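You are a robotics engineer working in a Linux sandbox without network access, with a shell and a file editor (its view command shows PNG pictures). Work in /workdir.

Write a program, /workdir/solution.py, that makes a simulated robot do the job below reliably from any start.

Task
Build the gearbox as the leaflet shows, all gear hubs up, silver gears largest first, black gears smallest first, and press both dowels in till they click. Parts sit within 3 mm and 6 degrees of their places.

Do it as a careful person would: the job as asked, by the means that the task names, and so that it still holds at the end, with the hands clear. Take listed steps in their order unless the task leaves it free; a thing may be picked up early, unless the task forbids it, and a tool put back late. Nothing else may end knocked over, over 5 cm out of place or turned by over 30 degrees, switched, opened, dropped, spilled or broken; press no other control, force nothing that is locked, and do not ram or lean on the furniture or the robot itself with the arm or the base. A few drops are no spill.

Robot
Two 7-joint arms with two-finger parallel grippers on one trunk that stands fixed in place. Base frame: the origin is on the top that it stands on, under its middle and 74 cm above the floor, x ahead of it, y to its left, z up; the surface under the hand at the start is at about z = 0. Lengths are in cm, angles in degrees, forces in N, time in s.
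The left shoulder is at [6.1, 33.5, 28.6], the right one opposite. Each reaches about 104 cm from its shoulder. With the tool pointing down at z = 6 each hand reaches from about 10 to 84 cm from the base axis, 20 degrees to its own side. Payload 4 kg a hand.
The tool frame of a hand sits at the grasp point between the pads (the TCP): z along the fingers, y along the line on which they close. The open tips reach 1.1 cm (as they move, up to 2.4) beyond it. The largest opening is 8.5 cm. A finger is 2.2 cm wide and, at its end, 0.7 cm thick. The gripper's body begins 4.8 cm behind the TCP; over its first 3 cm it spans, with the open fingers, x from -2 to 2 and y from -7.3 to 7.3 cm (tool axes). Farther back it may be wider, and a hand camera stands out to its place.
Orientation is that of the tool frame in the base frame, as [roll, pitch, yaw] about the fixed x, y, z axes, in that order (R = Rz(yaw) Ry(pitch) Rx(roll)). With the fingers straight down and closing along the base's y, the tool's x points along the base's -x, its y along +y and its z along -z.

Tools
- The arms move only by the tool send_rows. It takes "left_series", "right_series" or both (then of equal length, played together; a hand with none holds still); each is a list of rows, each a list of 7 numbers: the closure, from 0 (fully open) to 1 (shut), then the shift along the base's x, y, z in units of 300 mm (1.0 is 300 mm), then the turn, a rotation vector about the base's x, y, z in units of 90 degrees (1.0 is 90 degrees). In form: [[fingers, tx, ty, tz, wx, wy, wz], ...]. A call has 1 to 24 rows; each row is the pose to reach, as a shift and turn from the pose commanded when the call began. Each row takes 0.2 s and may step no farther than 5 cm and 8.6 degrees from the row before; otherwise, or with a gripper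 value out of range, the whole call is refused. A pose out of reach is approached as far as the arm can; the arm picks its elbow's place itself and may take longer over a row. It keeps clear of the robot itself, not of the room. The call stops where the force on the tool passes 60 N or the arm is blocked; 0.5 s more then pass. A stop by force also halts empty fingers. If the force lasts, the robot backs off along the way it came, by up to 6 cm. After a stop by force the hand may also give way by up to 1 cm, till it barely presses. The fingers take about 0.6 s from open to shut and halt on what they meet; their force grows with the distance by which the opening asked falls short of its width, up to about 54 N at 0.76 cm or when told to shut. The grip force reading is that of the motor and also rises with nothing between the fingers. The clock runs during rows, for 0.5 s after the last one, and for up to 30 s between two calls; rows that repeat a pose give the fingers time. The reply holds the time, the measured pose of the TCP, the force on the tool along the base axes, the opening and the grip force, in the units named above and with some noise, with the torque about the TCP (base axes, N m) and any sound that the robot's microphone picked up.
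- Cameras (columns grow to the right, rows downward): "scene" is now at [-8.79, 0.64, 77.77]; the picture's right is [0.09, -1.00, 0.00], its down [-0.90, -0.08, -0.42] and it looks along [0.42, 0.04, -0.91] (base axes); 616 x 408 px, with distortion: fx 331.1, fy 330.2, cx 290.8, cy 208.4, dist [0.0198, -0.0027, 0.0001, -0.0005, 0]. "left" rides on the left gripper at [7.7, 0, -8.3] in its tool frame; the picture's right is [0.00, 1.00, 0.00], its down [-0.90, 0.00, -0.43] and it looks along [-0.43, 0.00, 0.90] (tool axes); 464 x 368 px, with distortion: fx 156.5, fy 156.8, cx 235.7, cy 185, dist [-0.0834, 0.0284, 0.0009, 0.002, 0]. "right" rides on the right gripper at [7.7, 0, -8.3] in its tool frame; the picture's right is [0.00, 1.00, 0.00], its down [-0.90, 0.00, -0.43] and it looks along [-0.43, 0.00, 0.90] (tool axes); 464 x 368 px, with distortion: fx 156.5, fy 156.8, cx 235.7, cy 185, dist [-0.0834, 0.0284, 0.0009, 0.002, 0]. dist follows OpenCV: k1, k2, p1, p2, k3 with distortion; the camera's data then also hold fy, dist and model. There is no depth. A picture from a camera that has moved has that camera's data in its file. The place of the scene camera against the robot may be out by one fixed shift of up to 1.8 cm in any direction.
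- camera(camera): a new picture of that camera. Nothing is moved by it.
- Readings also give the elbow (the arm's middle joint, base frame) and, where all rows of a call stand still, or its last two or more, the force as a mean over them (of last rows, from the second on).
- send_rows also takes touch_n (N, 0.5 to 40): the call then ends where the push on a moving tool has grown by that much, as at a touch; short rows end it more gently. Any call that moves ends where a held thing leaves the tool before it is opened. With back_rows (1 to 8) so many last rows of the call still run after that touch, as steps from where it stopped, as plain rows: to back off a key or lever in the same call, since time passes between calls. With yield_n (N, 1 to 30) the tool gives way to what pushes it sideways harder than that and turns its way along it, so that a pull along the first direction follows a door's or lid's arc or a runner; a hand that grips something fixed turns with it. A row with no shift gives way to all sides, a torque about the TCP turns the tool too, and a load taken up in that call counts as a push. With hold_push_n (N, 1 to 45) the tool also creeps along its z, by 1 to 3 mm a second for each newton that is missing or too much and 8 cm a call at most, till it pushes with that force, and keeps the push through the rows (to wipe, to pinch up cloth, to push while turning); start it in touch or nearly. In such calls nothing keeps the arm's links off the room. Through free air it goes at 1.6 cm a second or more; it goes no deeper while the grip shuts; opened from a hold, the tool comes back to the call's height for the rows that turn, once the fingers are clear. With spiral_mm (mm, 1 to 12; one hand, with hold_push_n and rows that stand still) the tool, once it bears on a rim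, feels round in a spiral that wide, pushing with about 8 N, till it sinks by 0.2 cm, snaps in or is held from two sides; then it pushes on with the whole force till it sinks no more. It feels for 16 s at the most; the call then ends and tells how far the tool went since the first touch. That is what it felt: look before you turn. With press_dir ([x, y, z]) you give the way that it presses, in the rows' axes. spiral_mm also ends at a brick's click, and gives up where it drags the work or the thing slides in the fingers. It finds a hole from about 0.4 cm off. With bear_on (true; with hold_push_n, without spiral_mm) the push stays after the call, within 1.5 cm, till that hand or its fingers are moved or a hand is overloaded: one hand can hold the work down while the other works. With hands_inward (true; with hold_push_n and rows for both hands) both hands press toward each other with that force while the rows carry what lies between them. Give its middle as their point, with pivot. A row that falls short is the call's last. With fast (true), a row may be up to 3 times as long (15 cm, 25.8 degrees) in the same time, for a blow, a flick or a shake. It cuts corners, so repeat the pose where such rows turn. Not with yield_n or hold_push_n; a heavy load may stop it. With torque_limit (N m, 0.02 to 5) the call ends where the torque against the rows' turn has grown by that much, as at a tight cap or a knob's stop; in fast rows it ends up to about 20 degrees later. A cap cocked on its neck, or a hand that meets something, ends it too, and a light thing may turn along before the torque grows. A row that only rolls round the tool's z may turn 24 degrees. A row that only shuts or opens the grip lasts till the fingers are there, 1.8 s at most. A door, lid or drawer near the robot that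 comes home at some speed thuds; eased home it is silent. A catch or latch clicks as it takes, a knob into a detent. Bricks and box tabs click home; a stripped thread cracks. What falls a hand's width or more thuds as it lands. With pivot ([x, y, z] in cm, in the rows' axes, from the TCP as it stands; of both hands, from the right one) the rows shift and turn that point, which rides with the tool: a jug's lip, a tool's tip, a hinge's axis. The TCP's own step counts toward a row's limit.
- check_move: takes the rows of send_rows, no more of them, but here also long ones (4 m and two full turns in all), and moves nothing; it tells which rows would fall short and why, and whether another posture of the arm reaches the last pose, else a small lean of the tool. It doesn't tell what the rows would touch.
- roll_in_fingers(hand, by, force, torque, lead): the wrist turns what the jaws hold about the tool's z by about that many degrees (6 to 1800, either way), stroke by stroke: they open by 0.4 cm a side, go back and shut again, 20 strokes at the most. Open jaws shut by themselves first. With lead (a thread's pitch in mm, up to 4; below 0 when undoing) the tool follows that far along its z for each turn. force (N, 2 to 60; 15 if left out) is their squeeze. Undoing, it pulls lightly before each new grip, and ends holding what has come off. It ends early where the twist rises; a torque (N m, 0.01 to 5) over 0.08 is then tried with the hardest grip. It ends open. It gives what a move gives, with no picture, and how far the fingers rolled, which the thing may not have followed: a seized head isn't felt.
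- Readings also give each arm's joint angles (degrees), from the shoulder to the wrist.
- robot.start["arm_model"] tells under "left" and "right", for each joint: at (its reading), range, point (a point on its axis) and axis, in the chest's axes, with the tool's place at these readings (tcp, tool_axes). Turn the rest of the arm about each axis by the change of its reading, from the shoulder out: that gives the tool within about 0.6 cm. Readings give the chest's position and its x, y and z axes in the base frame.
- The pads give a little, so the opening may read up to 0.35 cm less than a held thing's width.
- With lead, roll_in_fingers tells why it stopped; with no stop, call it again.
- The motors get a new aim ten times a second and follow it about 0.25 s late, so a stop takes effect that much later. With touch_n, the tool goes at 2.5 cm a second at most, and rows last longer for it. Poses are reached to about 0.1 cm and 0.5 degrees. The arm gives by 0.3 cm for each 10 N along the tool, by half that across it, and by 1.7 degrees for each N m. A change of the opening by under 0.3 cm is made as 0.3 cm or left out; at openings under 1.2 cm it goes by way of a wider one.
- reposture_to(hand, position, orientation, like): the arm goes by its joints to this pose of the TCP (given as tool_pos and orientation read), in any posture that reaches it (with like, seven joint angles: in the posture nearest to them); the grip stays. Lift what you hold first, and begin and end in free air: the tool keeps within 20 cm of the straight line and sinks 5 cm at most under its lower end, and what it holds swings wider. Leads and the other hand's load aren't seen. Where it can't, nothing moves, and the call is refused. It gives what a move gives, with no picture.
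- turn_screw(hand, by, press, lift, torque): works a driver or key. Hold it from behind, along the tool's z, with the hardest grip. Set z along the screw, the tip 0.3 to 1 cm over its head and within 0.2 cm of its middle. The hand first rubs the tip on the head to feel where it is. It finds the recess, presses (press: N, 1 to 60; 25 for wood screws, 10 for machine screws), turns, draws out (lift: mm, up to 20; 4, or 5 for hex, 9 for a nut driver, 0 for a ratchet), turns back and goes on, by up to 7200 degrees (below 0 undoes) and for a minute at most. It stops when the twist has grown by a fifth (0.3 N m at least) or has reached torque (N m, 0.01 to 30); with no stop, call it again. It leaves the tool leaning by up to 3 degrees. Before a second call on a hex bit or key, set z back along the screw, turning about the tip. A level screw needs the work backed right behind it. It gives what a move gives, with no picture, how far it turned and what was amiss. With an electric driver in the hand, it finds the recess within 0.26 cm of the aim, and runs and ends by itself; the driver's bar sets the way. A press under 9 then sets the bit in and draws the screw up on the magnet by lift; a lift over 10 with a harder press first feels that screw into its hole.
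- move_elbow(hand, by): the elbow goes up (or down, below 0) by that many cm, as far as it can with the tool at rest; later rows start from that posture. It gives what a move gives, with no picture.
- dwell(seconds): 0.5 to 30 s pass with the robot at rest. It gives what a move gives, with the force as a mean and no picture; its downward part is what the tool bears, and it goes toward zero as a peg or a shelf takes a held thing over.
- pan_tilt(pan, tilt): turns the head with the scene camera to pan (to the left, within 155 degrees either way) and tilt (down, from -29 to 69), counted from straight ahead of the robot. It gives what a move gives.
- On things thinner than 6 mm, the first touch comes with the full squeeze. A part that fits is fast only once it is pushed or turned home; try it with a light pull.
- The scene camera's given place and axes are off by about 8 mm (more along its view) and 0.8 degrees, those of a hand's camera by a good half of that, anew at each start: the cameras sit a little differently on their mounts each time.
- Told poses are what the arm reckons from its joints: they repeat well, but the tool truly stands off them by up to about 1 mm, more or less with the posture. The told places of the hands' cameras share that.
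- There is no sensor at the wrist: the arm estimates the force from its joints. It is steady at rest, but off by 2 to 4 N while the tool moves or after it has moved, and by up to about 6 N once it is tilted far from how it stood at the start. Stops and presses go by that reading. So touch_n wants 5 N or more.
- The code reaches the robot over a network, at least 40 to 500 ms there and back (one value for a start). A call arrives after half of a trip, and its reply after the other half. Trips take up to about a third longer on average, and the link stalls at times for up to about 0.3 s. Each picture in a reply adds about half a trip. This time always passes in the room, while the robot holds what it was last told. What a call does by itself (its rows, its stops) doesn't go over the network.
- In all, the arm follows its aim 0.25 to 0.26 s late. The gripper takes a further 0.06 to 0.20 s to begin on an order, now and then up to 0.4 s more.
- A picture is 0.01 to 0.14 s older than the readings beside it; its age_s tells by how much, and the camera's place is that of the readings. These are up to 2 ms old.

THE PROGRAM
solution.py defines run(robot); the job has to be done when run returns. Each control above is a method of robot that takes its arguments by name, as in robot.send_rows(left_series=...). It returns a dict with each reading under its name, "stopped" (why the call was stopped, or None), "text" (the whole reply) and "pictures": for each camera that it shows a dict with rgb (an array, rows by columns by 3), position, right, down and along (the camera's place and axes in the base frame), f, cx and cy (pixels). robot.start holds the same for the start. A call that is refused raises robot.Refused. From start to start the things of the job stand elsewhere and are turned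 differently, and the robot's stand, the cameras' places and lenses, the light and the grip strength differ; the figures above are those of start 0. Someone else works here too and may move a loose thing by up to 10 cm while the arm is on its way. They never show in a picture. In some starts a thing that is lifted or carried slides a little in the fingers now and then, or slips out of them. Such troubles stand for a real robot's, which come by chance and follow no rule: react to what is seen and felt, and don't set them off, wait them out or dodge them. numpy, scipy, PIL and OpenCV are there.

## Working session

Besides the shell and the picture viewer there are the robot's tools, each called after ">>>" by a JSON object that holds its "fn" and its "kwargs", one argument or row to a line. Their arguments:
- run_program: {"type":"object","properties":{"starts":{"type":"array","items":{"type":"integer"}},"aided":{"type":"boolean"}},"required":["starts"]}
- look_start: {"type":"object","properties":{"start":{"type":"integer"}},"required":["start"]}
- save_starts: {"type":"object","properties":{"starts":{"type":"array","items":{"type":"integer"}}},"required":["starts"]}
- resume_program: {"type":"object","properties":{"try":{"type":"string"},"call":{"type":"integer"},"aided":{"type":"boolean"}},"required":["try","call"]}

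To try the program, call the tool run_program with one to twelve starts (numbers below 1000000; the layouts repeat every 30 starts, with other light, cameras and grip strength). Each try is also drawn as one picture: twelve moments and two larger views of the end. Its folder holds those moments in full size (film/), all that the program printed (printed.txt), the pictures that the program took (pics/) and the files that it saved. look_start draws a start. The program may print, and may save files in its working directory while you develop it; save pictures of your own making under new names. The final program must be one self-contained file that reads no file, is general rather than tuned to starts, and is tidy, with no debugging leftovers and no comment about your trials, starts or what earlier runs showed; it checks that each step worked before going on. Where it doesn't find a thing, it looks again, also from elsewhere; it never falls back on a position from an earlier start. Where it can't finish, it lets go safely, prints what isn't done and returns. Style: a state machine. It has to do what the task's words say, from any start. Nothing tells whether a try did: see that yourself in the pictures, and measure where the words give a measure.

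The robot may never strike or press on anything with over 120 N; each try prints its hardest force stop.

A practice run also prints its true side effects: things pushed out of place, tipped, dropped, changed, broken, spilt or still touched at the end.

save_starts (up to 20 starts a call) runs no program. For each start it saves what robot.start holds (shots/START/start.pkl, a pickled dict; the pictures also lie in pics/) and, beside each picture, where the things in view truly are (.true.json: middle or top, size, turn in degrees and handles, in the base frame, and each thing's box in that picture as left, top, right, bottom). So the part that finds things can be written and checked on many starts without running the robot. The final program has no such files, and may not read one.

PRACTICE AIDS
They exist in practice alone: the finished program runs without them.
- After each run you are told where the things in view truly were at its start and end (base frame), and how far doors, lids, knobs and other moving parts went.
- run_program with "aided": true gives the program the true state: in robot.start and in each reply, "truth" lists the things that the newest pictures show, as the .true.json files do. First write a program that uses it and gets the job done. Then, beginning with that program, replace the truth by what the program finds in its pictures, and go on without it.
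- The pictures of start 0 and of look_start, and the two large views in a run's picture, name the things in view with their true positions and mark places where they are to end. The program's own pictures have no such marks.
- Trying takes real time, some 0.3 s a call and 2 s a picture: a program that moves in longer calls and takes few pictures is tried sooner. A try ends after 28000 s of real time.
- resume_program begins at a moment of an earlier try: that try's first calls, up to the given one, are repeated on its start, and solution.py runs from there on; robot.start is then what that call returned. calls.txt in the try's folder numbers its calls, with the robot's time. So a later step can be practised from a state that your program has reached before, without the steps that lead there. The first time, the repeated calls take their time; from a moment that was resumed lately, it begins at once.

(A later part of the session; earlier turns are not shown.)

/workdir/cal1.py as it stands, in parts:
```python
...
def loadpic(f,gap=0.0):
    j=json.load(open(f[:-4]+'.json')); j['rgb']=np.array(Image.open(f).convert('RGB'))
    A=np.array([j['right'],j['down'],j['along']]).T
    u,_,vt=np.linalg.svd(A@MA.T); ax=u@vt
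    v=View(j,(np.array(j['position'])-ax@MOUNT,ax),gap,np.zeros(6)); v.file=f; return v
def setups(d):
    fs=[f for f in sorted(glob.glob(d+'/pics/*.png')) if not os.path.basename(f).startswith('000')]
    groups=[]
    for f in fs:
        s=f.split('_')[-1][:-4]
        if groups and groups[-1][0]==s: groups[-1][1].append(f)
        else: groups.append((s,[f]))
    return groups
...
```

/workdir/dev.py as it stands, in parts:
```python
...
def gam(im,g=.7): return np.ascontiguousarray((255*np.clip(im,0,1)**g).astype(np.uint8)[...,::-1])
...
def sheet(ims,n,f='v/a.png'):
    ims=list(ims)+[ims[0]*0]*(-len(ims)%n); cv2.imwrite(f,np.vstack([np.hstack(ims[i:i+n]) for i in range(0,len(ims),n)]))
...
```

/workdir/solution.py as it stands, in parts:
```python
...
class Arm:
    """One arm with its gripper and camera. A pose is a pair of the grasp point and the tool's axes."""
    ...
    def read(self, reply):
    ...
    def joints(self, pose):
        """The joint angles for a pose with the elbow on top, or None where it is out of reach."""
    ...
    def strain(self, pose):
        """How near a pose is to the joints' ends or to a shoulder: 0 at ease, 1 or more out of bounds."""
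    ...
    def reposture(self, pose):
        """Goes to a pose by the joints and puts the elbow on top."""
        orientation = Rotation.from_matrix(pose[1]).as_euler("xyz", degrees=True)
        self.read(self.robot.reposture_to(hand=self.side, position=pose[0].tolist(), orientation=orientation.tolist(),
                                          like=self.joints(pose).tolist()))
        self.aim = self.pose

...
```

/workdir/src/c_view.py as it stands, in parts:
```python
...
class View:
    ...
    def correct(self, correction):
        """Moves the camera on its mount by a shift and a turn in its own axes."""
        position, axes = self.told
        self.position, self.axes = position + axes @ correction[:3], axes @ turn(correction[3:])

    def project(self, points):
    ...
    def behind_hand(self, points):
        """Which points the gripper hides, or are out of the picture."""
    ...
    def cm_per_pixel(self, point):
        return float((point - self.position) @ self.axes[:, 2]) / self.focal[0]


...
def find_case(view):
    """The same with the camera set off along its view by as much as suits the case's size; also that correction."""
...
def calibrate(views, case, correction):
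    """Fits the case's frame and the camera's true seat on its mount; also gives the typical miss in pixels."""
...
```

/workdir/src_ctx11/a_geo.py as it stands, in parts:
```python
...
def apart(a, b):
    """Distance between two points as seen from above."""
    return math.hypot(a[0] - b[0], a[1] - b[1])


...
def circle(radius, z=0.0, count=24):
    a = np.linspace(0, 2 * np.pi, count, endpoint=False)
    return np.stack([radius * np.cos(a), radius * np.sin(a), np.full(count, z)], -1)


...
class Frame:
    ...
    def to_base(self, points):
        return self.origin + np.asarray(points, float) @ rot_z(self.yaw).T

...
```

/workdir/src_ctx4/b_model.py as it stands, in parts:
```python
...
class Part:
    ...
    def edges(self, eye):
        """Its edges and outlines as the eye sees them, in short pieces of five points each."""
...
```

View /workdir/runs/058_start243/film.png

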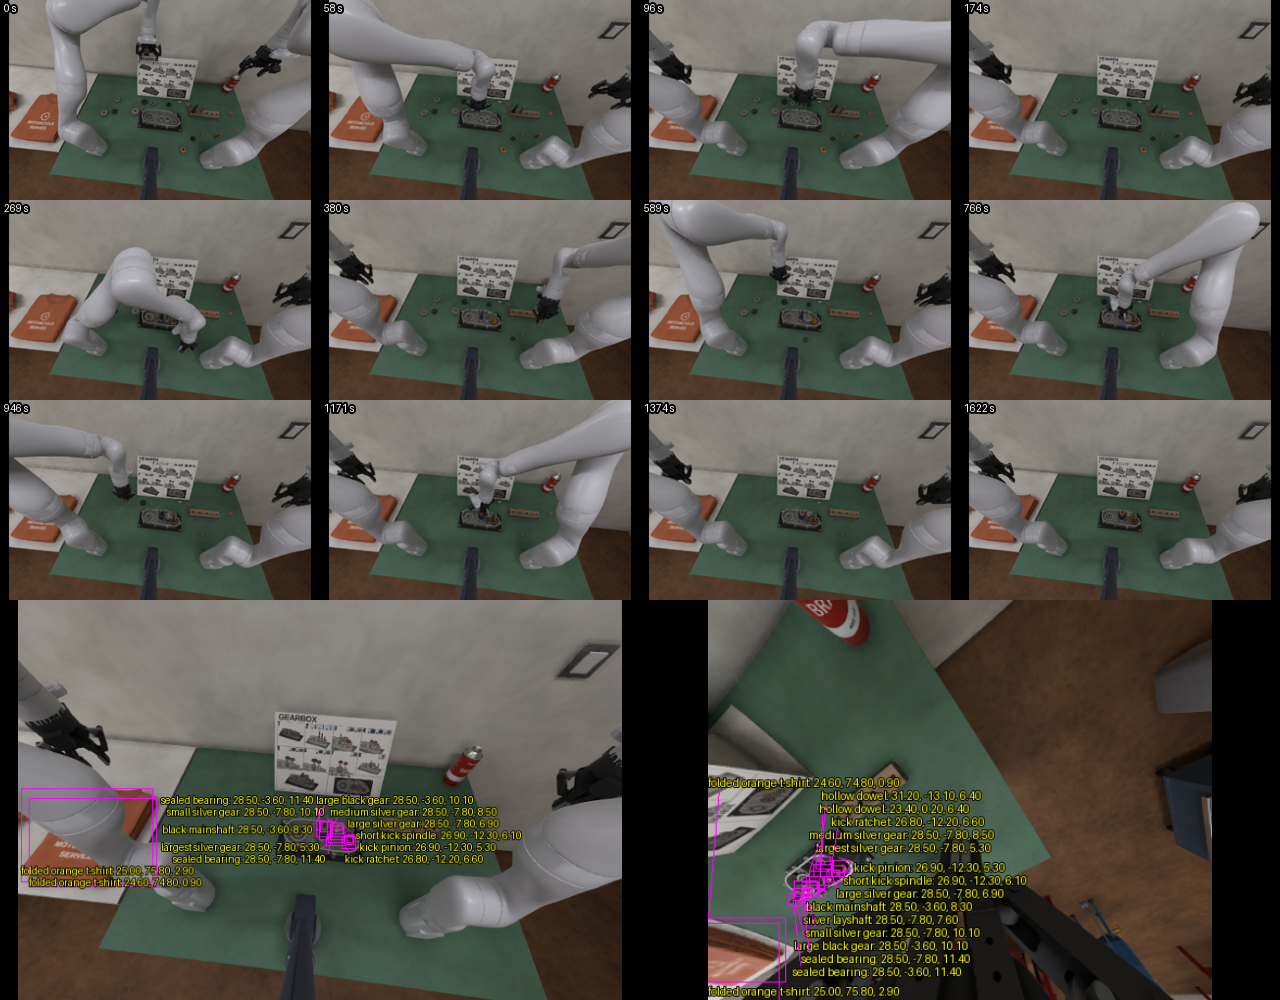

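```bash
cd /workdir && cat > hubs.py <<'P'
from cal1 import *
ims=[]
for d in sys.argv[1:]:
    G=setups(d); first={}
    for s,fs in G:
        if s not in first and len(fs)>=17:
            V=[loadpic(f) for f in fs[:17]]; sc,case,c=find_case(V[0]); case,c,_=calibrate([V[0],V[1],V[5]],case,c)
            for _ in range(2): case,c,m=calibrate(V,case,c)
            first[s]=c
    fs=sorted([f for s,g in G for f in g],key=lambda f:int(os.path.basename(f).split('_')[0]))[-9:]
    mid=case.to_base((0,1,8)); opts=[]
    for f in fs:
        v=loadpic(f,1.2); v.correct(first[f.split('_')[-1][:-4]])
        if not v.behind_hand(mid[None])[0]: opts.append((v.cm_per_pixel(mid)/max(apart(v.position,mid)/np.linalg.norm(v.position-mid),.1)**2,v))
    row=[]
    for _,v in sorted(opts,key=cost_of)[:3]:
        n=int(16/v.cm_per_pixel(mid)); im=cv2.resize(cv2.getRectSubPix(gam(v.colour,.6),(n,n),tuple(map(float,v.project(mid)))),(330,330),interpolation=cv2.INTER_CUBIC)
        cv2.putText(im,d[-3:]+':'+os.path.basename(v.file)[:-4],(4,16),0,.5,(0,255,255),1); row.append(im)
    ims+=row+[np.zeros((330,330,3),np.uint8)]*(3-len(row))
sheet(ims,3)
P
python hubs.py runs/057_start239 runs/058_start242 runs/058_start243
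```

```text
(no output)
```

View /workdir/v/a.png

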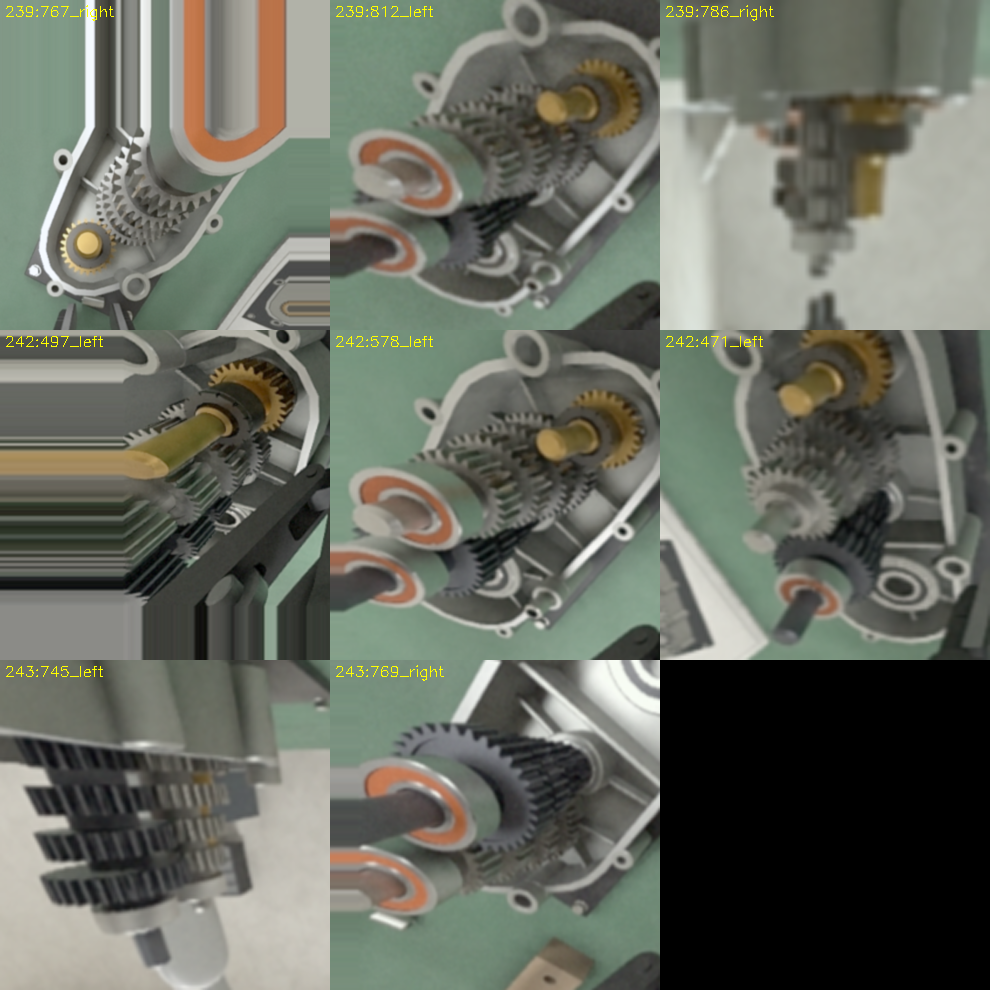

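```bash
cd /workdir && cat > hubs2.py <<'P'
from cal1 import *
ims=[]
for d in sys.argv[1:]:
    G=setups(d); first={}
    for s,fs in G:
        if s not in first and len(fs)>=17:
            V=[loadpic(f) for f in fs[:17]]; sc,case,c=find_case(V[0]); case,c,_=calibrate([V[0],V[1],V[5]],case,c)
            for _ in range(2): case,c,m=calibrate(V,case,c)
            first[s]=c
    num=lambda f:int(os.path.basename(f).split('_')[0])
    fs=sorted([f for s,g in G for f in g],key=num)[34:]
    mid=case.to_base((0,0.5,7)); opts=[]
    for f in fs:
        v=loadpic(f,4); v.correct(first[f.split('_')[-1][:-4]]); v.n=num(f)
        pts=mid+circle(3,0,8)
        if (~v.behind_hand(pts)).mean()>.8 and np.linalg.norm(v.position-mid)<30: opts.append((v.cm_per_pixel(mid),v))
    lo,hi=opts[0][1].n+60,opts[-1][1].n; edges=np.linspace(lo,hi,17); row=[]
    for a,b in zip(edges,edges[1:]):
        o=[x for x in opts if a<=x[1].n<b]
        if not o: continue
        v=min(o,key=cost_of)[1]
        n=int(13/v.cm_per_pixel(mid)); im=cv2.resize(cv2.getRectSubPix(gam(v.colour,.6),(n,n),tuple(map(float,v.project(mid)))),(220,220),interpolation=cv2.INTER_CUBIC)
        cv2.putText(im,d[-3:]+':'+os.path.basename(v.file)[:-4],(4,16),0,.5,(0,255,255),1); row.append(im)
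    ims+=row+[np.zeros((220,220,3),np.uint8)]*(-len(row)%7)
sheet(ims,7)
P
python hubs2.py runs/057_start239 runs/058_start242 runs/058_start243
```

```text
(no output)
```

View /workdir/v/a.png

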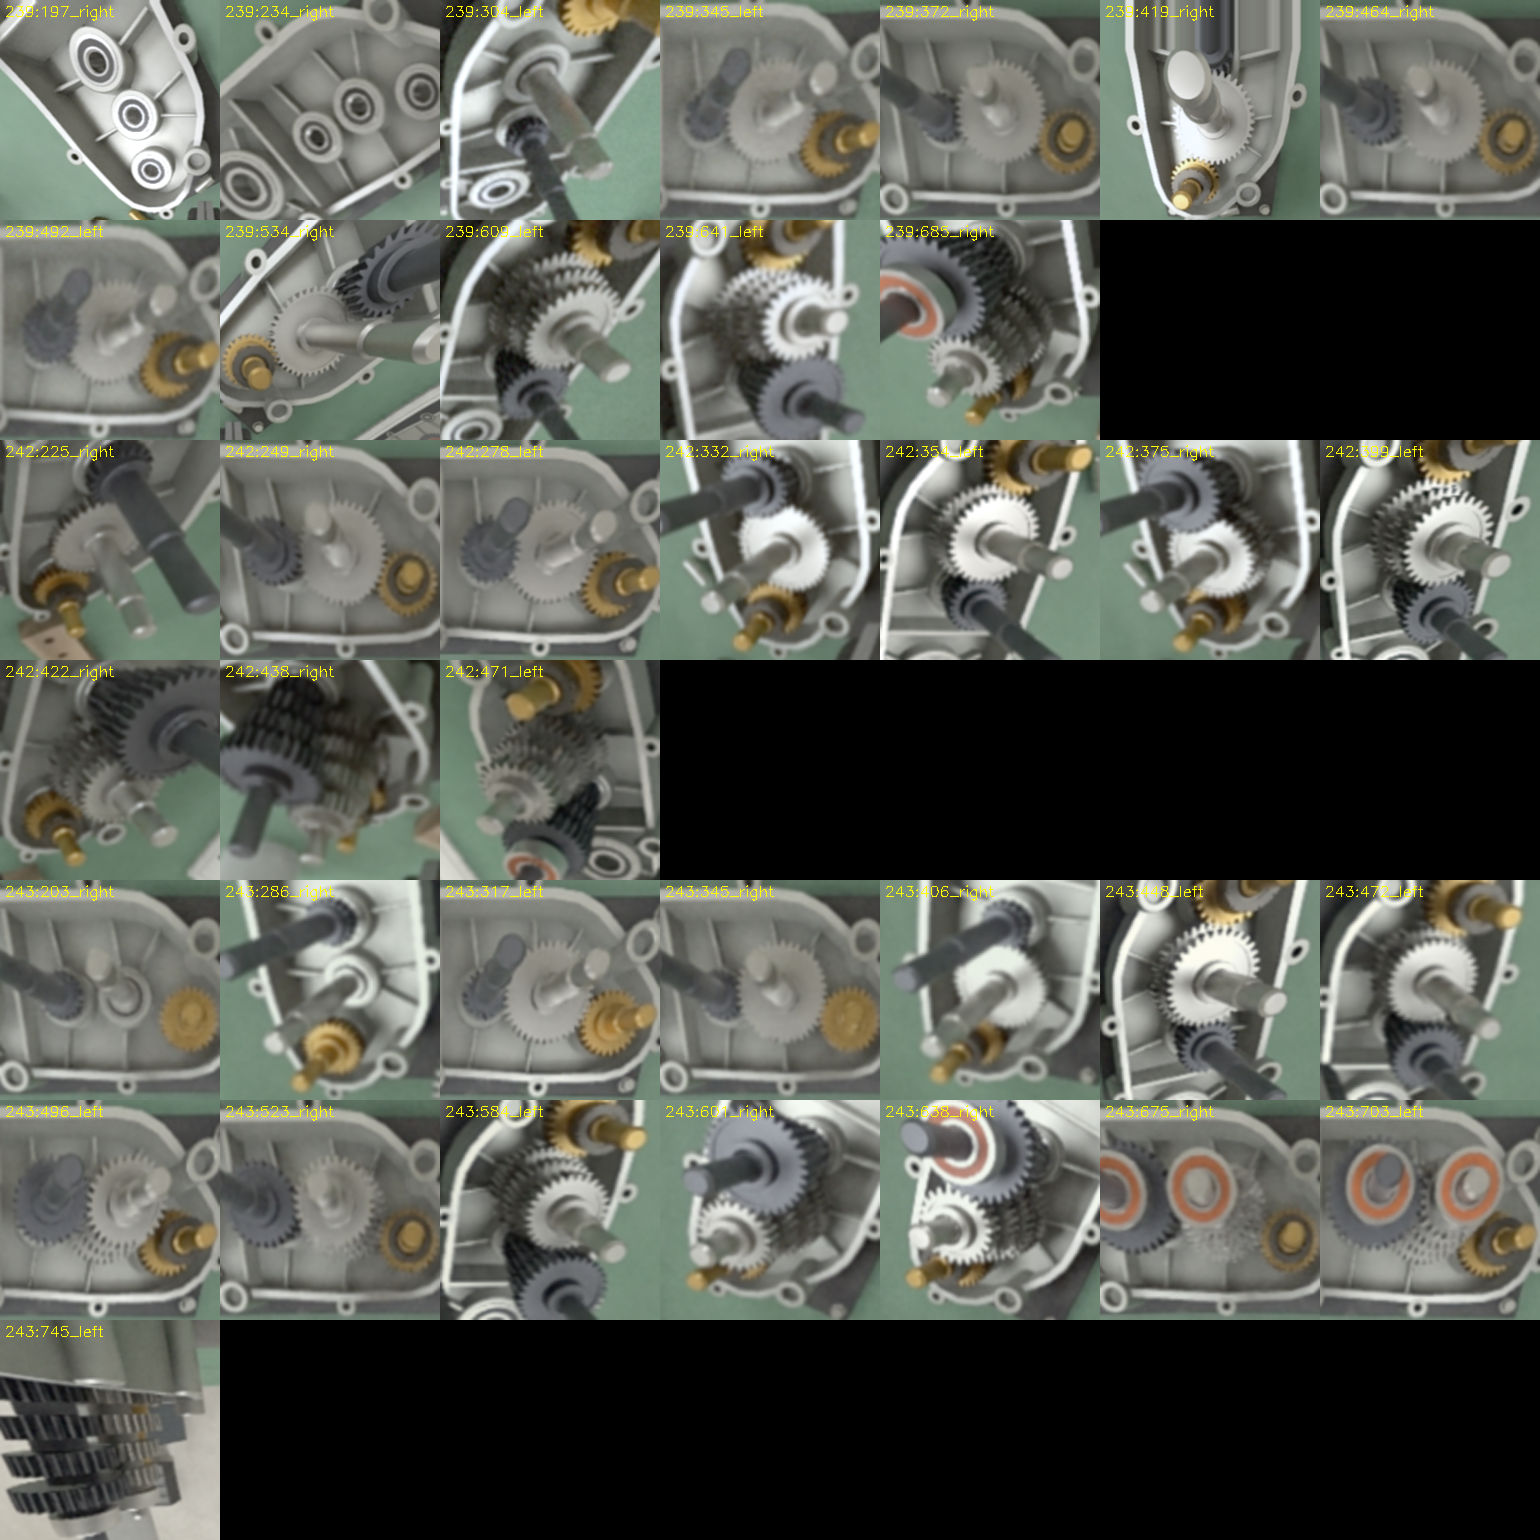

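>>> {"fn": "run_program", "kwargs": {
  "starts": [245,246,247,248]
}}

```text
start 245: the program ran to its end; ended at 1321 s after 651 calls; force stops 0; side effects: none; picture: runs/059_start245/film.png
truly, at the start (base frame, cm): black mainshaft middle [45.6, -16.7, 6.7], turned -78.0 degrees; silver layshaft middle [46.7, -21.6, 6.0], turned -78.0 degrees; short kick spindle middle [28.0, -27.8, 3.8], turned 154.0 degrees; largest silver gear middle [43.3, 9.8, 0.8], turned -55.0 degrees; large silver gear middle [39.5, 48.2, 0.8], turned -121.0 degrees; medium silver gear middle [48.8, 43.7, 0.8], turned 64.0 degrees; small silver gear middle [30.7, 33.7, 0.8], turned 44.0 degrees; small black gear middle [14.9, 41.8, 0.8], turned 26.0 degrees; medium black gear middle [18.1, 13.6, 0.8], turned -141.0 degrees; large black gear middle [48.4, 23.4, 0.8], turned 115.0 degrees; kick pinion middle [13.8, 0.5, 0.8], turned 68.0 degrees; kick ratchet middle [47.0, -3.9, 0.5], turned 5.0 degrees; sealed bearing middle [38.4, -24.3, 0.5], turned -54.0 degrees; sealed bearing middle [20.0, -4.2, 0.5], turned -106.0 degrees; hollow dowel middle [17.4, -18.5, 0.6], turned -106.0 degrees; hollow dowel middle [32.4, -40.4, 0.6], turned 79.0 degrees
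truly, at the end (base frame, cm): black mainshaft middle [33.5, 1.4, 8.3], turned -58.0 degrees; silver layshaft middle [33.5, -2.8, 7.6], turned -62.0 degrees; short kick spindle middle [31.9, -7.3, 6.1], turned -175.0 degrees; largest silver gear middle [33.5, -2.8, 5.3], turned -144.0 degrees; large silver gear middle [33.5, -2.8, 6.9], turned 168.0 degrees; medium silver gear middle [33.5, -2.8, 8.5], turned -11.0 degrees; small silver gear middle [33.5, -2.8, 10.1], turned -46.0 degrees; small black gear middle [33.5, 1.4, 6.9], turned 66.0 degrees; medium black gear middle [33.5, 1.4, 8.5], turned 113.0 degrees; large black gear middle [33.5, 1.4, 10.1], turned 69.0 degrees; kick pinion middle [31.9, -7.2, 5.3], turned 82.0 degrees; kick ratchet middle [31.9, -7.2, 6.6], turned 58.0 degrees; sealed bearing middle [33.5, -2.8, 11.4], turned 21.0 degrees; sealed bearing middle [33.5, 1.4, 11.4], turned -32.0 degrees; hollow dowel middle [28.4, 5.1, 6.4], turned 150.0 degrees; hollow dowel middle [36.2, -8.1, 6.4], turned -169.0 degrees
INSERT black mainshaft: it slipped out of the fingers
INSERT black mainshaft: it goes in by 1.29 cm only
INSERT kick ratchet: it slipped out of the fingers
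The gearbox is built.

start 246: the program ran to its end; ended at 1064 s after 518 calls; force stops 0; side effects: none; picture: runs/059_start246/film.png
truly, at the start (base frame, cm): black mainshaft middle [44.1, -24.0, 6.7], turned -85.0 degrees; silver layshaft middle [44.5, -29.0, 6.0], turned -85.0 degrees; short kick spindle middle [18.8, -0.1, 3.8], turned 77.0 degrees; largest silver gear middle [34.4, 34.9, 0.8], turned 116.0 degrees; large silver gear middle [45.7, 9.4, 0.8], turned -21.0 degrees; medium silver gear middle [29.2, 26.7, 0.8], turned 96.0 degrees; small silver gear middle [43.9, 32.7, 0.8], turned 127.0 degrees; small black gear middle [19.8, 14.8, 0.8], turned -45.0 degrees; medium black gear middle [17.6, 27.3, 0.8], turned 128.0 degrees; large black gear middle [15.3, 39.0, 0.8], turned 21.0 degrees; kick pinion middle [18.6, 7.5, 0.8], turned 56.0 degrees; kick ratchet middle [24.7, 5.4, 0.5], turned -79.0 degrees; sealed bearing middle [44.8, -14.3, 0.5], turned -164.0 degrees; sealed bearing middle [53.4, -22.6, 0.5], turned -140.0 degrees; hollow dowel middle [28.9, -11.9, 1.7], turned 0.0 degrees; hollow dowel middle [33.2, -38.9, 0.6], turned -6.0 degrees
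truly, at the end (base frame, cm): black mainshaft middle [33.5, 1.4, 8.3], turned -11.0 degrees; silver layshaft middle [33.5, -2.8, 7.6], turned -100.0 degrees; short kick spindle middle [31.9, -7.3, 6.1], turned 107.0 degrees; largest silver gear middle [33.5, -2.8, 5.3], turned 11.0 degrees; large silver gear middle [33.5, -2.8, 6.9], turned -141.0 degrees; medium silver gear middle [33.5, -2.8, 8.5], turned -144.0 degrees; small silver gear middle [33.5, -2.8, 10.1], turned 157.0 degrees; small black gear middle [33.5, 1.4, 6.9], turned 119.0 degrees; medium black gear middle [33.5, 1.4, 8.5], turned -128.0 degrees; large black gear middle [33.5, 1.4, 10.1], turned 51.0 degrees; kick pinion middle [31.8, -7.3, 5.3], turned 116.0 degrees; kick ratchet middle [31.9, -7.2, 6.6], turned -34.0 degrees; sealed bearing middle [33.5, -2.8, 11.4], turned -28.0 degrees; sealed bearing middle [33.5, 1.4, 11.4], turned -5.0 degrees; hollow dowel middle [28.4, 5.1, 6.4], turned 78.0 degrees; hollow dowel middle [36.3, -8.1, 6.4], turned -131.0 degrees
The gearbox is built.

start 247: the program ran to its end; ended at 1150 s after 538 calls; force stops 0; side effects: none; picture: runs/059_start247/film.png
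truly, at the start (base frame, cm): black mainshaft middle [38.3, -30.1, 6.7], turned -86.0 degrees; silver layshaft middle [38.6, -35.1, 6.0], turned -86.0 degrees; short kick spindle middle [28.5, -21.0, 4.6], turned 17.0 degrees; largest silver gear middle [18.1, 31.5, 0.8], turned 135.0 degrees; large silver gear middle [28.3, 13.3, 0.8], turned 21.0 degrees; medium silver gear middle [15.3, -6.3, 0.8], turned 175.0 degrees; small silver gear middle [44.6, 4.6, 0.8], turned -174.0 degrees; small black gear middle [41.9, 11.4, 0.8], turned 107.0 degrees; medium black gear middle [51.8, 14.2, 0.8], turned -9.0 degrees; large black gear middle [43.0, 27.9, 0.8], turned 171.0 degrees; kick pinion middle [44.5, -7.9, 0.8], turned 43.0 degrees; kick ratchet middle [26.2, -28.2, 0.5], turned -61.0 degrees; sealed bearing middle [18.5, -15.4, 0.5], turned -116.0 degrees; sealed bearing middle [31.1, -55.7, 0.5], turned 113.0 degrees; hollow dowel middle [42.0, -11.2, 0.6], turned 155.0 degrees; hollow dowel middle [51.0, -36.6, 0.6], turned -90.0 degrees
truly, at the end (base frame, cm): black mainshaft middle [33.5, -8.6, 8.3], turned 64.0 degrees; silver layshaft middle [33.5, -12.8, 7.6], turned -27.0 degrees; short kick spindle middle [31.9, -17.3, 6.1], turned 16.0 degrees; largest silver gear middle [33.5, -12.8, 5.3], turned 31.0 degrees; large silver gear middle [33.5, -12.8, 6.9], turned 126.0 degrees; medium silver gear middle [33.5, -12.8, 8.5], turned 160.0 degrees; small silver gear middle [33.5, -12.8, 10.1], turned 111.0 degrees; small black gear middle [33.5, -8.6, 6.9], turned 167.0 degrees; medium black gear middle [33.5, -8.6, 8.5], turned -23.0 degrees; large black gear middle [33.5, -8.6, 10.1], turned -129.0 degrees; kick pinion middle [31.9, -17.3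, 5.3], turned -17.0 degrees; kick ratchet middle [31.9, -17.3, 6.6], turned -61.0 degrees; sealed bearing middle [33.5, -8.6, 11.4], turned 124.0 degrees; sealed bearing middle [33.5, -12.8, 11.4], turned -112.0 degrees; hollow dowel middle [28.4, -4.9, 6.4], turned -123.0 degrees; hollow dowel middle [36.2, -18.1, 6.4], turned -105.0 degrees
PICK kick pinion: it is not where it was seen
The gearbox is built.

start 248: the program ran to its end; ended at 1039 s after 498 calls; force stops 0; side effects: none; picture: runs/059_start248/film.png
truly, at the start (base frame, cm): black mainshaft middle [39.3, -27.1, 6.7], turned -93.0 degrees; silver layshaft middle [39.0, -32.1, 6.0], turned -93.0 degrees; short kick spindle middle [44.5, -6.9, 0.9], turned -160.0 degrees; largest silver gear middle [24.0, 37.6, 0.8], turned 84.0 degrees; large silver gear middle [7.9, 14.0, 0.8], turned -50.0 degrees; medium silver gear middle [46.7, 42.4, 0.8], turned -9.0 degrees; small silver gear middle [17.0, 13.1, 0.8], turned -105.0 degrees; small black gear middle [26.8, 15.8, 0.8], turned 168.0 degrees; medium black gear middle [41.1, 15.4, 0.8], turned -163.0 degrees; large black gear middle [42.1, 2.8, 0.8], turned 1.0 degrees; kick pinion middle [14.7, -12.5, 0.8], turned 21.0 degrees; kick ratchet middle [25.8, -26.2, 0.5], turned 27.0 degrees; sealed bearing middle [13.0, -0.6, 0.5], turned -69.0 degrees; sealed bearing middle [40.2, -10.8, 0.5], turned 143.0 degrees; hollow dowel middle [48.9, -40.6, 0.6], turned -62.0 degrees; hollow dowel middle [45.4, -33.9, 0.6], turned 137.0 degrees
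truly, at the end (base frame, cm): black mainshaft middle [28.5, -3.6, 8.3], turned 42.0 degrees; silver layshaft middle [28.5, -7.8, 7.6], turned -108.0 degrees; short kick spindle middle [26.9, -12.3, 6.1], turned -33.0 degrees; largest silver gear middle [28.5, -7.8, 5.3], turned -37.0 degrees; large silver gear middle [28.5, -7.8, 6.9], turned 83.0 degrees; medium silver gear middle [28.5, -7.8, 8.5], turned -99.0 degrees; small silver gear middle [28.5, -7.8, 10.1], turned 165.0 degrees; small black gear middle [28.5, -3.6, 6.9], turned -162.0 degrees; medium black gear middle [28.5, -3.6, 8.5], turned -104.0 degrees; large black gear middle [28.5, -3.6, 10.1], turned 45.0 degrees; kick pinion middle [26.8, -12.3, 5.3], turned 51.0 degrees; kick ratchet middle [26.9, -12.3, 6.6], turned 57.0 degrees; sealed bearing middle [28.5, -3.6, 11.4], turned -55.0 degrees; sealed bearing middle [28.5, -7.8, 11.4], turned -127.0 degrees; hollow dowel middle [23.4, 0.1, 6.4], turned -76.0 degrees; hollow dowel middle [31.3, -13.1, 6.4], turned -89.0 degrees
The gearbox is built.
```

```bash
cd /workdir && cmp solution.py final_v2.py && echo same && ls runs | tail -5
```

```text
same
058_start244
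059_start245
059_start246
059_start247
059_start248
```

>>> {"fn": "run_program", "kwargs": {
  "starts": [249,250]
}}

```text
start 249: the program ran to its end; ended at 924 s after 476 calls; force stops 0; side effects: none; picture: runs/060_start249/film.png
truly, at the start (base frame, cm): black mainshaft middle [38.7, -20.0, 6.7], turned -82.0 degrees; silver layshaft middle [39.4, -24.9, 6.0], turned -82.0 degrees; short kick spindle middle [50.3, -31.2, 3.8], turned 49.0 degrees; largest silver gear middle [23.5, 9.5, 0.8], turned -98.0 degrees; large silver gear middle [29.1, 40.9, 0.8], turned 10.0 degrees; medium silver gear middle [20.4, 34.2, 0.8], turned -141.0 degrees; small silver gear middle [35.0, 32.6, 0.8], turned 49.0 degrees; small black gear middle [43.7, 36.1, 0.8], turned 73.0 degrees; medium black gear middle [41.1, 21.8, 0.8], turned 156.0 degrees; large black gear middle [47.3, 5.5, 0.8], turned -142.0 degrees; kick pinion middle [21.7, -6.6, 0.8], turned -96.0 degrees; kick ratchet middle [47.0, -7.0, 0.5], turned 27.0 degrees; sealed bearing middle [34.4, -42.3, 0.5], turned -166.0 degrees; sealed bearing middle [20.3, -24.8, 0.5], turned 24.0 degrees; hollow dowel middle [28.8, -29.5, 0.6], turned -79.0 degrees; hollow dowel middle [31.8, -18.1, 0.6], turned 52.0 degrees
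truly, at the end (base frame, cm): black mainshaft middle [33.5, 1.4, 8.3], turned 38.0 degrees; silver layshaft middle [33.5, -2.8, 7.6], turned -1.0 degrees; short kick spindle middle [31.9, -7.3, 6.1], turned 122.0 degrees; largest silver gear middle [33.5, -2.8, 5.3], turned 28.0 degrees; large silver gear middle [33.5, -2.8, 6.9], turned -95.0 degrees; medium silver gear middle [33.5, -2.8, 8.5], turned 114.0 degrees; small silver gear middle [33.5, -2.8, 10.1], turned -42.0 degrees; large black gear middle [33.5, 1.4, 10.1], turned -172.0 degrees; kick pinion middle [31.9, -7.3, 5.3], turned 99.0 degrees; kick ratchet middle [31.9, -7.2, 6.6], turned 147.0 degrees; sealed bearing middle [33.5, 1.4, 11.4], turned -61.0 degrees; sealed bearing middle [33.5, -2.8, 11.4], turned -97.0 degrees; hollow dowel middle [28.4, 5.1, 6.4], turned -153.0 degrees; hollow dowel middle [36.3, -8.1, 6.4], turned 69.0 degrees; folded orange t-shirt middle [30.0, 80.8, 2.9], turned -89.0 degrees; folded orange t-shirt middle [29.6, 79.8, 0.9], turned -91.0 degrees
The gearbox is built.

start 250: the program ran to its end; ended at 967 s after 407 calls; force stops 0; side effects: none; picture: runs/060_start250/film.png
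truly, at the start (base frame, cm): black mainshaft middle [43.5, -8.7, 6.7], turned -94.0 degrees; silver layshaft middle [43.2, -13.7, 6.0], turned -94.0 degrees; short kick spindle middle [28.5, -23.8, 3.8], turned -103.0 degrees; largest silver gear middle [14.1, 7.1, 0.8], turned -103.0 degrees; large silver gear middle [51.7, 31.3, 0.8], turned -125.0 degrees; medium silver gear middle [13.4, 21.6, 0.8], turned 89.0 degrees; small silver gear middle [42.6, 12.1, 0.8], turned 89.0 degrees; small black gear middle [14.5, -9.5, 0.8], turned 169.0 degrees; medium black gear middle [37.0, 27.5, 0.8], turned 175.0 degrees; large black gear middle [35.4, 38.9, 0.8], turned 75.0 degrees; kick pinion middle [47.3, -34.8, 0.8], turned 106.0 degrees; kick ratchet middle [1.1, -25.6, 0.5], turned -25.0 degrees; sealed bearing middle [42.6, 6.3, 0.5], turned -8.0 degrees; sealed bearing middle [13.3, -24.7, 0.5], turned 102.0 degrees; hollow dowel middle [31.1, -37.6, 0.6], turned -125.0 degrees; hollow dowel middle [42.2, -4.9, 0.6], turned -59.0 degrees
truly, at the end (base frame, cm): black mainshaft middle [28.5, 1.4, 8.3], turned -19.0 degrees; silver layshaft middle [28.5, -2.8, 7.6], turned -78.0 degrees; short kick spindle middle [26.9, -7.3, 6.1], turned -84.0 degrees; largest silver gear middle [28.5, -2.8, 5.3], turned -103.0 degrees; large silver gear middle [42.0, 20.0, 0.8], turned 18.0 degrees; medium silver gear middle [13.4, 21.6, 0.8], turned 89.0 degrees; small silver gear middle [42.6, 12.1, 0.8], turned 89.0 degrees; small black gear middle [28.5, 1.4, 6.9], turned -174.0 degrees; medium black gear middle [37.0, 27.5, 0.8], turned 175.0 degrees; large black gear middle [35.4, 38.9, 0.8], turned 75.0 degrees; kick pinion middle [26.9, -7.3, 5.3], turned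 -119.0 degrees; kick ratchet middle [26.9, -7.3, 6.6], turned 141.0 degrees; sealed bearing middle [42.6, 6.3, 0.5], turned -8.0 degrees; sealed bearing middle [13.3, -24.7, 0.5], turned 102.0 degrees; hollow dowel middle [31.1, -37.6, 0.6], turned -125.0 degrees; hollow dowel middle [42.2, -4.9, 0.6], turned -59.0 degrees
PICK small black gear: it is not where it was seen
INSERT large silver gear: the left arm stopped short: out of reach
INSERT large silver gear: the left arm stopped short: out of reach
INSERT large silver gear: the left arm stopped short: out of reach
INSERT large silver gear: the left arm stopped short: out of reach
INSERT large silver gear: the left arm stopped short: out of reach
INSERT large silver gear: the left arm stopped short: out of reach
INSERT large silver gear: the left arm stopped short: out of reach
Not fitted: large silver gear (lay), medium black gear (main), medium silver gear (lay), large black gear (main), small silver gear (lay), sealed bearing (main), sealed bearing (lay), hollow dowel (near boss), hollow dowel (far boss)
```

```bash
cd /workdir && cmp solution.py final_v2.py && echo same; sed -n 300,407p runs/060_start250/calls.txt | tr '\n' ';'; echo; ls runs/060_start250/pics | grep png | tail -30 | tr '\n' ' '; cat rec.py; cat mv.sh
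```

```text
same
300 730.4 s send_rows;301 732.7 s send_rows;302 734.5 s send_rows;303 737.0 s move_elbow;304 740.2 s send_rows;305 741.8 s move_elbow;306 745.7 s send_rows;307 747.9 s send_rows;308 749.6 s send_rows;309 751.0 s send_rows;310 753.0 s send_rows;311 756.1 s move_elbow;312 760.8 s send_rows;313 761.2 s camera;314 763.5 s send_rows;315 764.8 s send_rows;316 766.7 s send_rows;317 768.2 s send_rows;318 770.1 s send_rows;319 771.4 s send_rows;320 773.8 s send_rows;321 775.7 s send_rows;322 778.1 s move_elbow;323 781.3 s send_rows;324 783.2 s move_elbow;325 787.1 s send_rows;326 789.2 s send_rows;327 791.0 s send_rows;328 792.3 s send_rows;329 794.3 s send_rows;330 797.1 s move_elbow;331 801.9 s send_rows;332 802.3 s camera;333 804.4 s send_rows;334 805.7 s send_rows;335 807.6 s send_rows;336 809.1 s send_rows;337 811.1 s send_rows;338 812.5 s send_rows;339 814.8 s send_rows;340 816.7 s send_rows;341 819.2 s move_elbow;342 822.5 s send_rows;343 824.1 s move_elbow;344 828.0 s send_rows;345 830.2 s send_rows;346 832.0 s send_rows;347 833.3 s send_rows;348 835.5 s send_rows;349 838.4 s move_elbow;350 843.1 s send_rows;351 843.6 s camera;352 845.8 s send_rows;353 847.1 s send_rows;354 849.0 s send_rows;355 850.5 s send_rows;356 852.4 s send_rows;357 853.8 s send_rows;358 856.1 s send_rows;359 857.9 s send_rows;360 860.2 s move_elbow;361 863.4 s send_rows;362 865.1 s move_elbow;363 869.0 s send_rows;364 871.1 s send_rows;365 872.9 s send_rows;366 874.3 s send_rows;367 876.2 s send_rows;368 879.4 s move_elbow;369 884.2 s send_rows;370 884.6 s camera;371 886.8 s send_rows;372 888.0 s send_rows;373 889.9 s send_rows;374 891.4 s send_rows;375 893.3 s send_rows;376 894.7 s send_rows;377 897.0 s send_rows;378 898.8 s send_rows;379 901.2 s move_elbow;380 904.3 s send_rows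;381 906.0 s move_elbow;382 909.9 s send_rows;383 912.2 s send_rows;384 914.0 s send_rows;385 915.3 s send_rows;386 917.3 s send_rows;387 920.1 s move_elbow;388 924.8 s send_rows;389 925.2 s camera;390 927.4 s send_rows;391 928.7 s send_rows;392 930.6 s send_rows;393 932.1 s send_rows;394 934.2 s send_rows;395 935.6 s send_rows;396 938.0 s send_rows;397 939.9 s send_rows;398 942.4 s move_elbow;399 945.6 s send_rows;400 947.4 s move_elbow;401 951.3 s send_rows;402 953.5 s send_rows;403 955.5 s send_rows;404 956.8 s send_rows;405 959.8 s move_elbow;406 965.5 s send_rows;407 966.9 s send_rows;
237_right.png 239_right.png 241_right.png 243_right.png 250_left.png 252_left.png 254_left.png 256_left.png 258_left.png 261_left.png 263_left.png 265_left.png 267_left.png 269_left.png 271_left.png 277_left.png 279_left.png 281_left.png 285_left.png 287_left.png 289_left.png 297_right.png 307_right.png 319_left.png 340_left.png 360_left.png 380_left.png 399_left.png 419_left.png 439_left.png 

# ---- development recorder
import pickle as _pk, time as _time, sys as _sys
np.set_printoptions(precision=2,suppress=True,linewidth=200)
class _Rec:
    def __init__(s,r): s.r=r; s.start=r.start; s.Refused=r.Refused; s.n=0; s.calls=0; s.last=r.start; s.truth=[]; s.job=None
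    def tag(s):
        f=_sys._getframe(); names=[]
        while f:
            if isinstance(f.f_locals.get('self'),Job) and f.f_code.co_name not in('run','<listcomp>','<genexpr>'): names.append(f.f_code.co_name)
            f=f.f_back
        return '.'.join(names[::-1])
    def __getattr__(s,name):
        f=getattr(s.r,name)
        def call(**kw):
            r=f(**kw); s.calls+=1; J=s.job; kn=J.kind.name if J and J.kind else ''
            if name=='camera':
                s.n+=1; T=r.get('truth'); s.truth=(T['things'] if isinstance(T,dict) else T) or []
                ex={}
                if J:
                    ex=dict(kind=(J.kind.name,J.kind.place) if J.kind else None,fitted=[(k.name,k.place) for k in J.fitted],held=(J.grip.held.foot,J.grip.held.axis,J.grip.width) if J.grip else None,
                        loose=[(p.kind.name,p.kind.place,p.foot,p.axis) for p in J.room.loose] if J.room else [],call=s.calls)
                    for a in J.arms:
                        if a.case: _pk.dump((a.case.origin,a.case.yaw,a.correction),open(a.side+'.cal','wb'))
                _pk.dump(dict(pictures=r['pictures'],truth=s.truth,tag=s.tag(),ex=ex,state={k:v for k,v in s.last.items() if k not in('pictures','truth')}),open('p%03d.pkl'%s.n,'wb'))
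                with open('moves.txt','a') as o: print(s.calls,'PIC',s.n,s.tag(),file=o)
            elif name!='check_move':
                s.last=r
                h=kw.get('hand') or ('left' if 'left_series' in kw else 'right')
                ex=[l[:150].replace(': the force on the tool changed by as much as was asked','').split('; the commanded')[0] for l in r['text'].split('\n') if not l.startswith(('stops so','left_','right_','chest','head','time','left joints','right joints'))]
                foot=''
                if J and J.grip and J.grip.arm.loaded and J.grip.arm.side==h:
                    foot='foot %.2f'%J.grip.held.in_base((np.array(r[h+'_tool_pos']),Rotation.from_euler('xyz',r[h+'_orientation'],degrees=True).as_matrix())).foot[2]
                with open('moves.txt','a') as o: print(s.calls,r['time'],s.tag(),'['+kn+']',h[0],name[:4],{k:v for k,v in kw.items() if k in('touch_n','hold_push_n','spiral_mm')} or '',r[h+'_tool_pos'],[round(x) for x in r[h+'_orientation']],'F',r[h+'_ft_force'],'gap',r[h+'_finger_gap'],foot,'j',[round(x) for x in r[h+'_joint angles']],ex or '',file=o)
            return r
        return call
def _note(*a):
    with open('moves.txt','a') as o: print(_R[0].calls,'NOTE',*a,file=o)
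_R=[None]; _v,_c,_f=Room.examine,Room.confirm,Room.find_parts
def _verify(s,g,views):
    _J.clear(); r=_v(s,g,views); p=r[0]; _note('verify',g.kind.name,g.middle,g.axis,'->',(p.middle,p.axis),np.array(_J)); return r
_J=[]; _j=Room.judge
def _judge(s,*a,**k):
    r=_j(s,*a,**k); _J.append(r[1]); return r
Room.judge=_judge
def _confirm(s,p,view):
    r=_c(s,p,view); _note('confirm',p.kind.name,p.middle,'->',r and (r.middle-p.middle,r.axis)); return r
def _find(s,*a):
    _f(s,*a); _note('found',[(p.kind.name,p.middle.round(1).tolist()) for p in s.loose] if len(s.loose)<5 else len(s.loose))
Room.examine,Room.confirm,Room.find_parts=_verify,_confirm,_find
_se,_ss=Salvage.examine,Salvage.suspects
def _sexamine(s,g,views):
    p,c=_se(s,g,views); _note('salvage',g.kind.name,s.room.case.to_local(g.middle),'->',s.room.case.to_local(p.middle),p.axis,'%.2f'%c); return p,c
def _ssus(s,k):
    r=_ss(s,k); _note('suspects',k.name,len(s.views),[(s.room.case.to_local(p.middle),round(float(s.cost(p,s.views)),2)) for p in r]); return r
Salvage.examine,Salvage.suspects=_sexamine,_ssus
def run(robot):
    _R[0]=R=_Rec(globals().get("WRAP",lambda r:r)(robot)); R.job=J=Job(R)
    try: J.run()
    finally:
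        for a in J.arms:
            if a.case: _pk.dump((a.case.origin,a.case.yaw,a.correction),open(a.side+'.cal','wb'))
        print('time',R.last['time'],'calls',R.calls,'pics',R.n,'cpu %.0f'%_time.process_time(),'MB',__import__('resource').getrusage(0).ru_maxrss//1000)
#!/bin/bash
# mv.sh dir from to
awk -v a=$2 -v b=$3 '$1>=a && $1<=b' $1/moves.txt | sed -E "s/ send//; s/\[[a-z]+ [a-z ]+\]//; s/ j \[[^]]*\]//; s/'touch_n': /t/; s/, /,/g; s/  +/ /g" | cut -c1-${4:-210}
```

View /workdir/runs/060_start250/film.png

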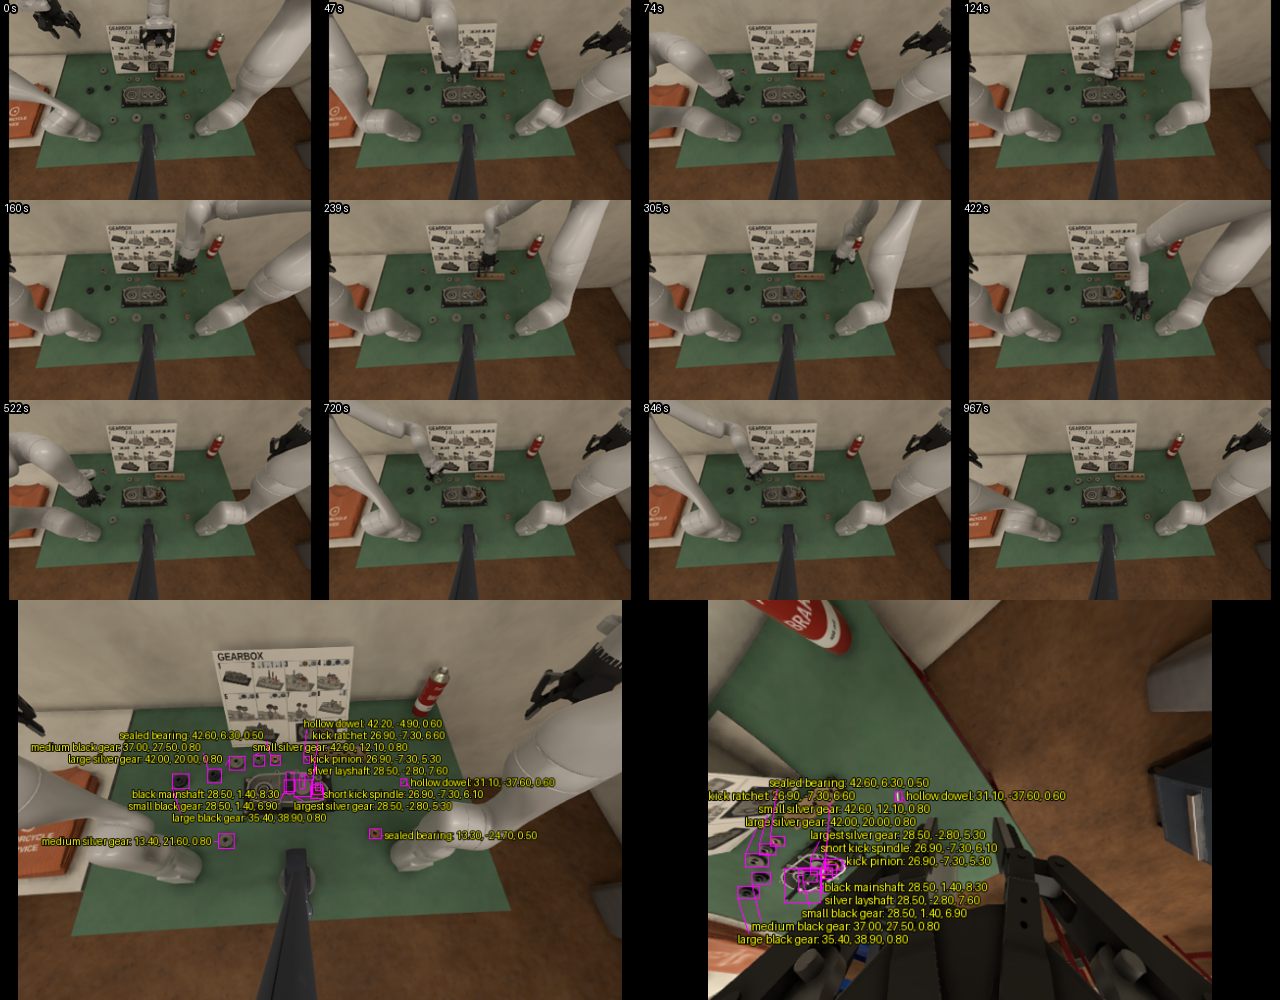

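```bash
cd /workdir && sed -n 225,312p runs/060_start250/calls.txt | tr '\n' ';'; echo; cat > diag.py <<'P'
def show(tag, r):
    print(tag, r['time'], r['left_tool_pos'], r['left_orientation'], r['left_joint angles'], r['left_elbow'], r['left_finger_gap'], r['stopped'], (r.get('text') or '')[:400].replace('\n', ' | '))
def run(robot):
    show('start', robot.start)
    arms = [Arm(robot, 'left'), Arm(robot, 'right')]; a = arms[0]; a.other = arms[1]; arms[1].other = a
    print('wanted', a.joints(a.pose), a.strain(a.pose))
    show('elbow', robot.move_elbow(hand='left', by=20))
    a.reposture(a.pose); print(a.angles, a.position, a.gap, a.text[:300])
P
python - <<'P'
s=open('/workdir/final_v2.py').read()
open('/workdir/solution.py','w').write(s+'\n\n'+open('/workdir/diag.py').read())
P
```

```text
225 530.3 s camera;226 534.3 s send_rows;227 534.6 s camera;228 538.2 s send_rows;229 538.6 s camera;230 542.0 s send_rows;231 542.4 s camera;232 545.6 s send_rows;233 547.2 s send_rows;234 553.2 s send_rows;235 557.5 s send_rows;236 557.9 s camera;237 563.3 s send_rows;238 563.7 s camera;239 568.4 s send_rows;240 568.8 s camera;241 582.6 s send_rows;242 587.8 s send_rows;243 588.2 s camera;244 592.8 s send_rows;245 593.2 s camera;246 597.8 s send_rows;247 598.2 s camera;248 609.8 s send_rows;249 613.0 s send_rows;250 614.9 s send_rows;251 616.2 s move_elbow;252 622.0 s send_rows;253 625.1 s send_rows;254 625.5 s camera;255 627.5 s send_rows;256 628.9 s send_rows;257 630.8 s send_rows;258 632.3 s send_rows;259 634.1 s send_rows;260 635.5 s send_rows;261 637.8 s send_rows;262 639.8 s send_rows;263 643.6 s send_rows;264 644.1 s camera;265 647.7 s send_rows;266 652.8 s send_rows;267 654.6 s send_rows;268 656.3 s send_rows;269 662.5 s send_rows;270 665.3 s send_rows;271 667.2 s send_rows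;272 670.0 s move_elbow;273 675.7 s send_rows;274 676.8 s send_rows;275 677.3 s camera;276 679.6 s send_rows;277 680.9 s send_rows;278 682.9 s send_rows;279 684.4 s send_rows;280 686.2 s send_rows;281 687.6 s send_rows;282 690.0 s send_rows;283 692.0 s send_rows;284 694.8 s move_elbow;285 699.6 s send_rows;286 701.4 s move_elbow;287 704.8 s send_rows;288 706.8 s send_rows;289 708.5 s send_rows;290 709.9 s send_rows;291 712.0 s send_rows;292 714.9 s move_elbow;293 719.6 s send_rows;294 720.1 s camera;295 722.4 s send_rows;296 723.7 s send_rows;297 725.7 s send_rows;298 727.2 s send_rows;299 729.1 s send_rows;300 730.4 s send_rows;301 732.7 s send_rows;302 734.5 s send_rows;303 737.0 s move_elbow;304 740.2 s send_rows;305 741.8 s move_elbow;306 745.7 s send_rows;307 747.9 s send_rows;308 749.6 s send_rows;309 751.0 s send_rows;310 753.0 s send_rows;311 756.1 s move_elbow;312 760.8 s send_rows;
```

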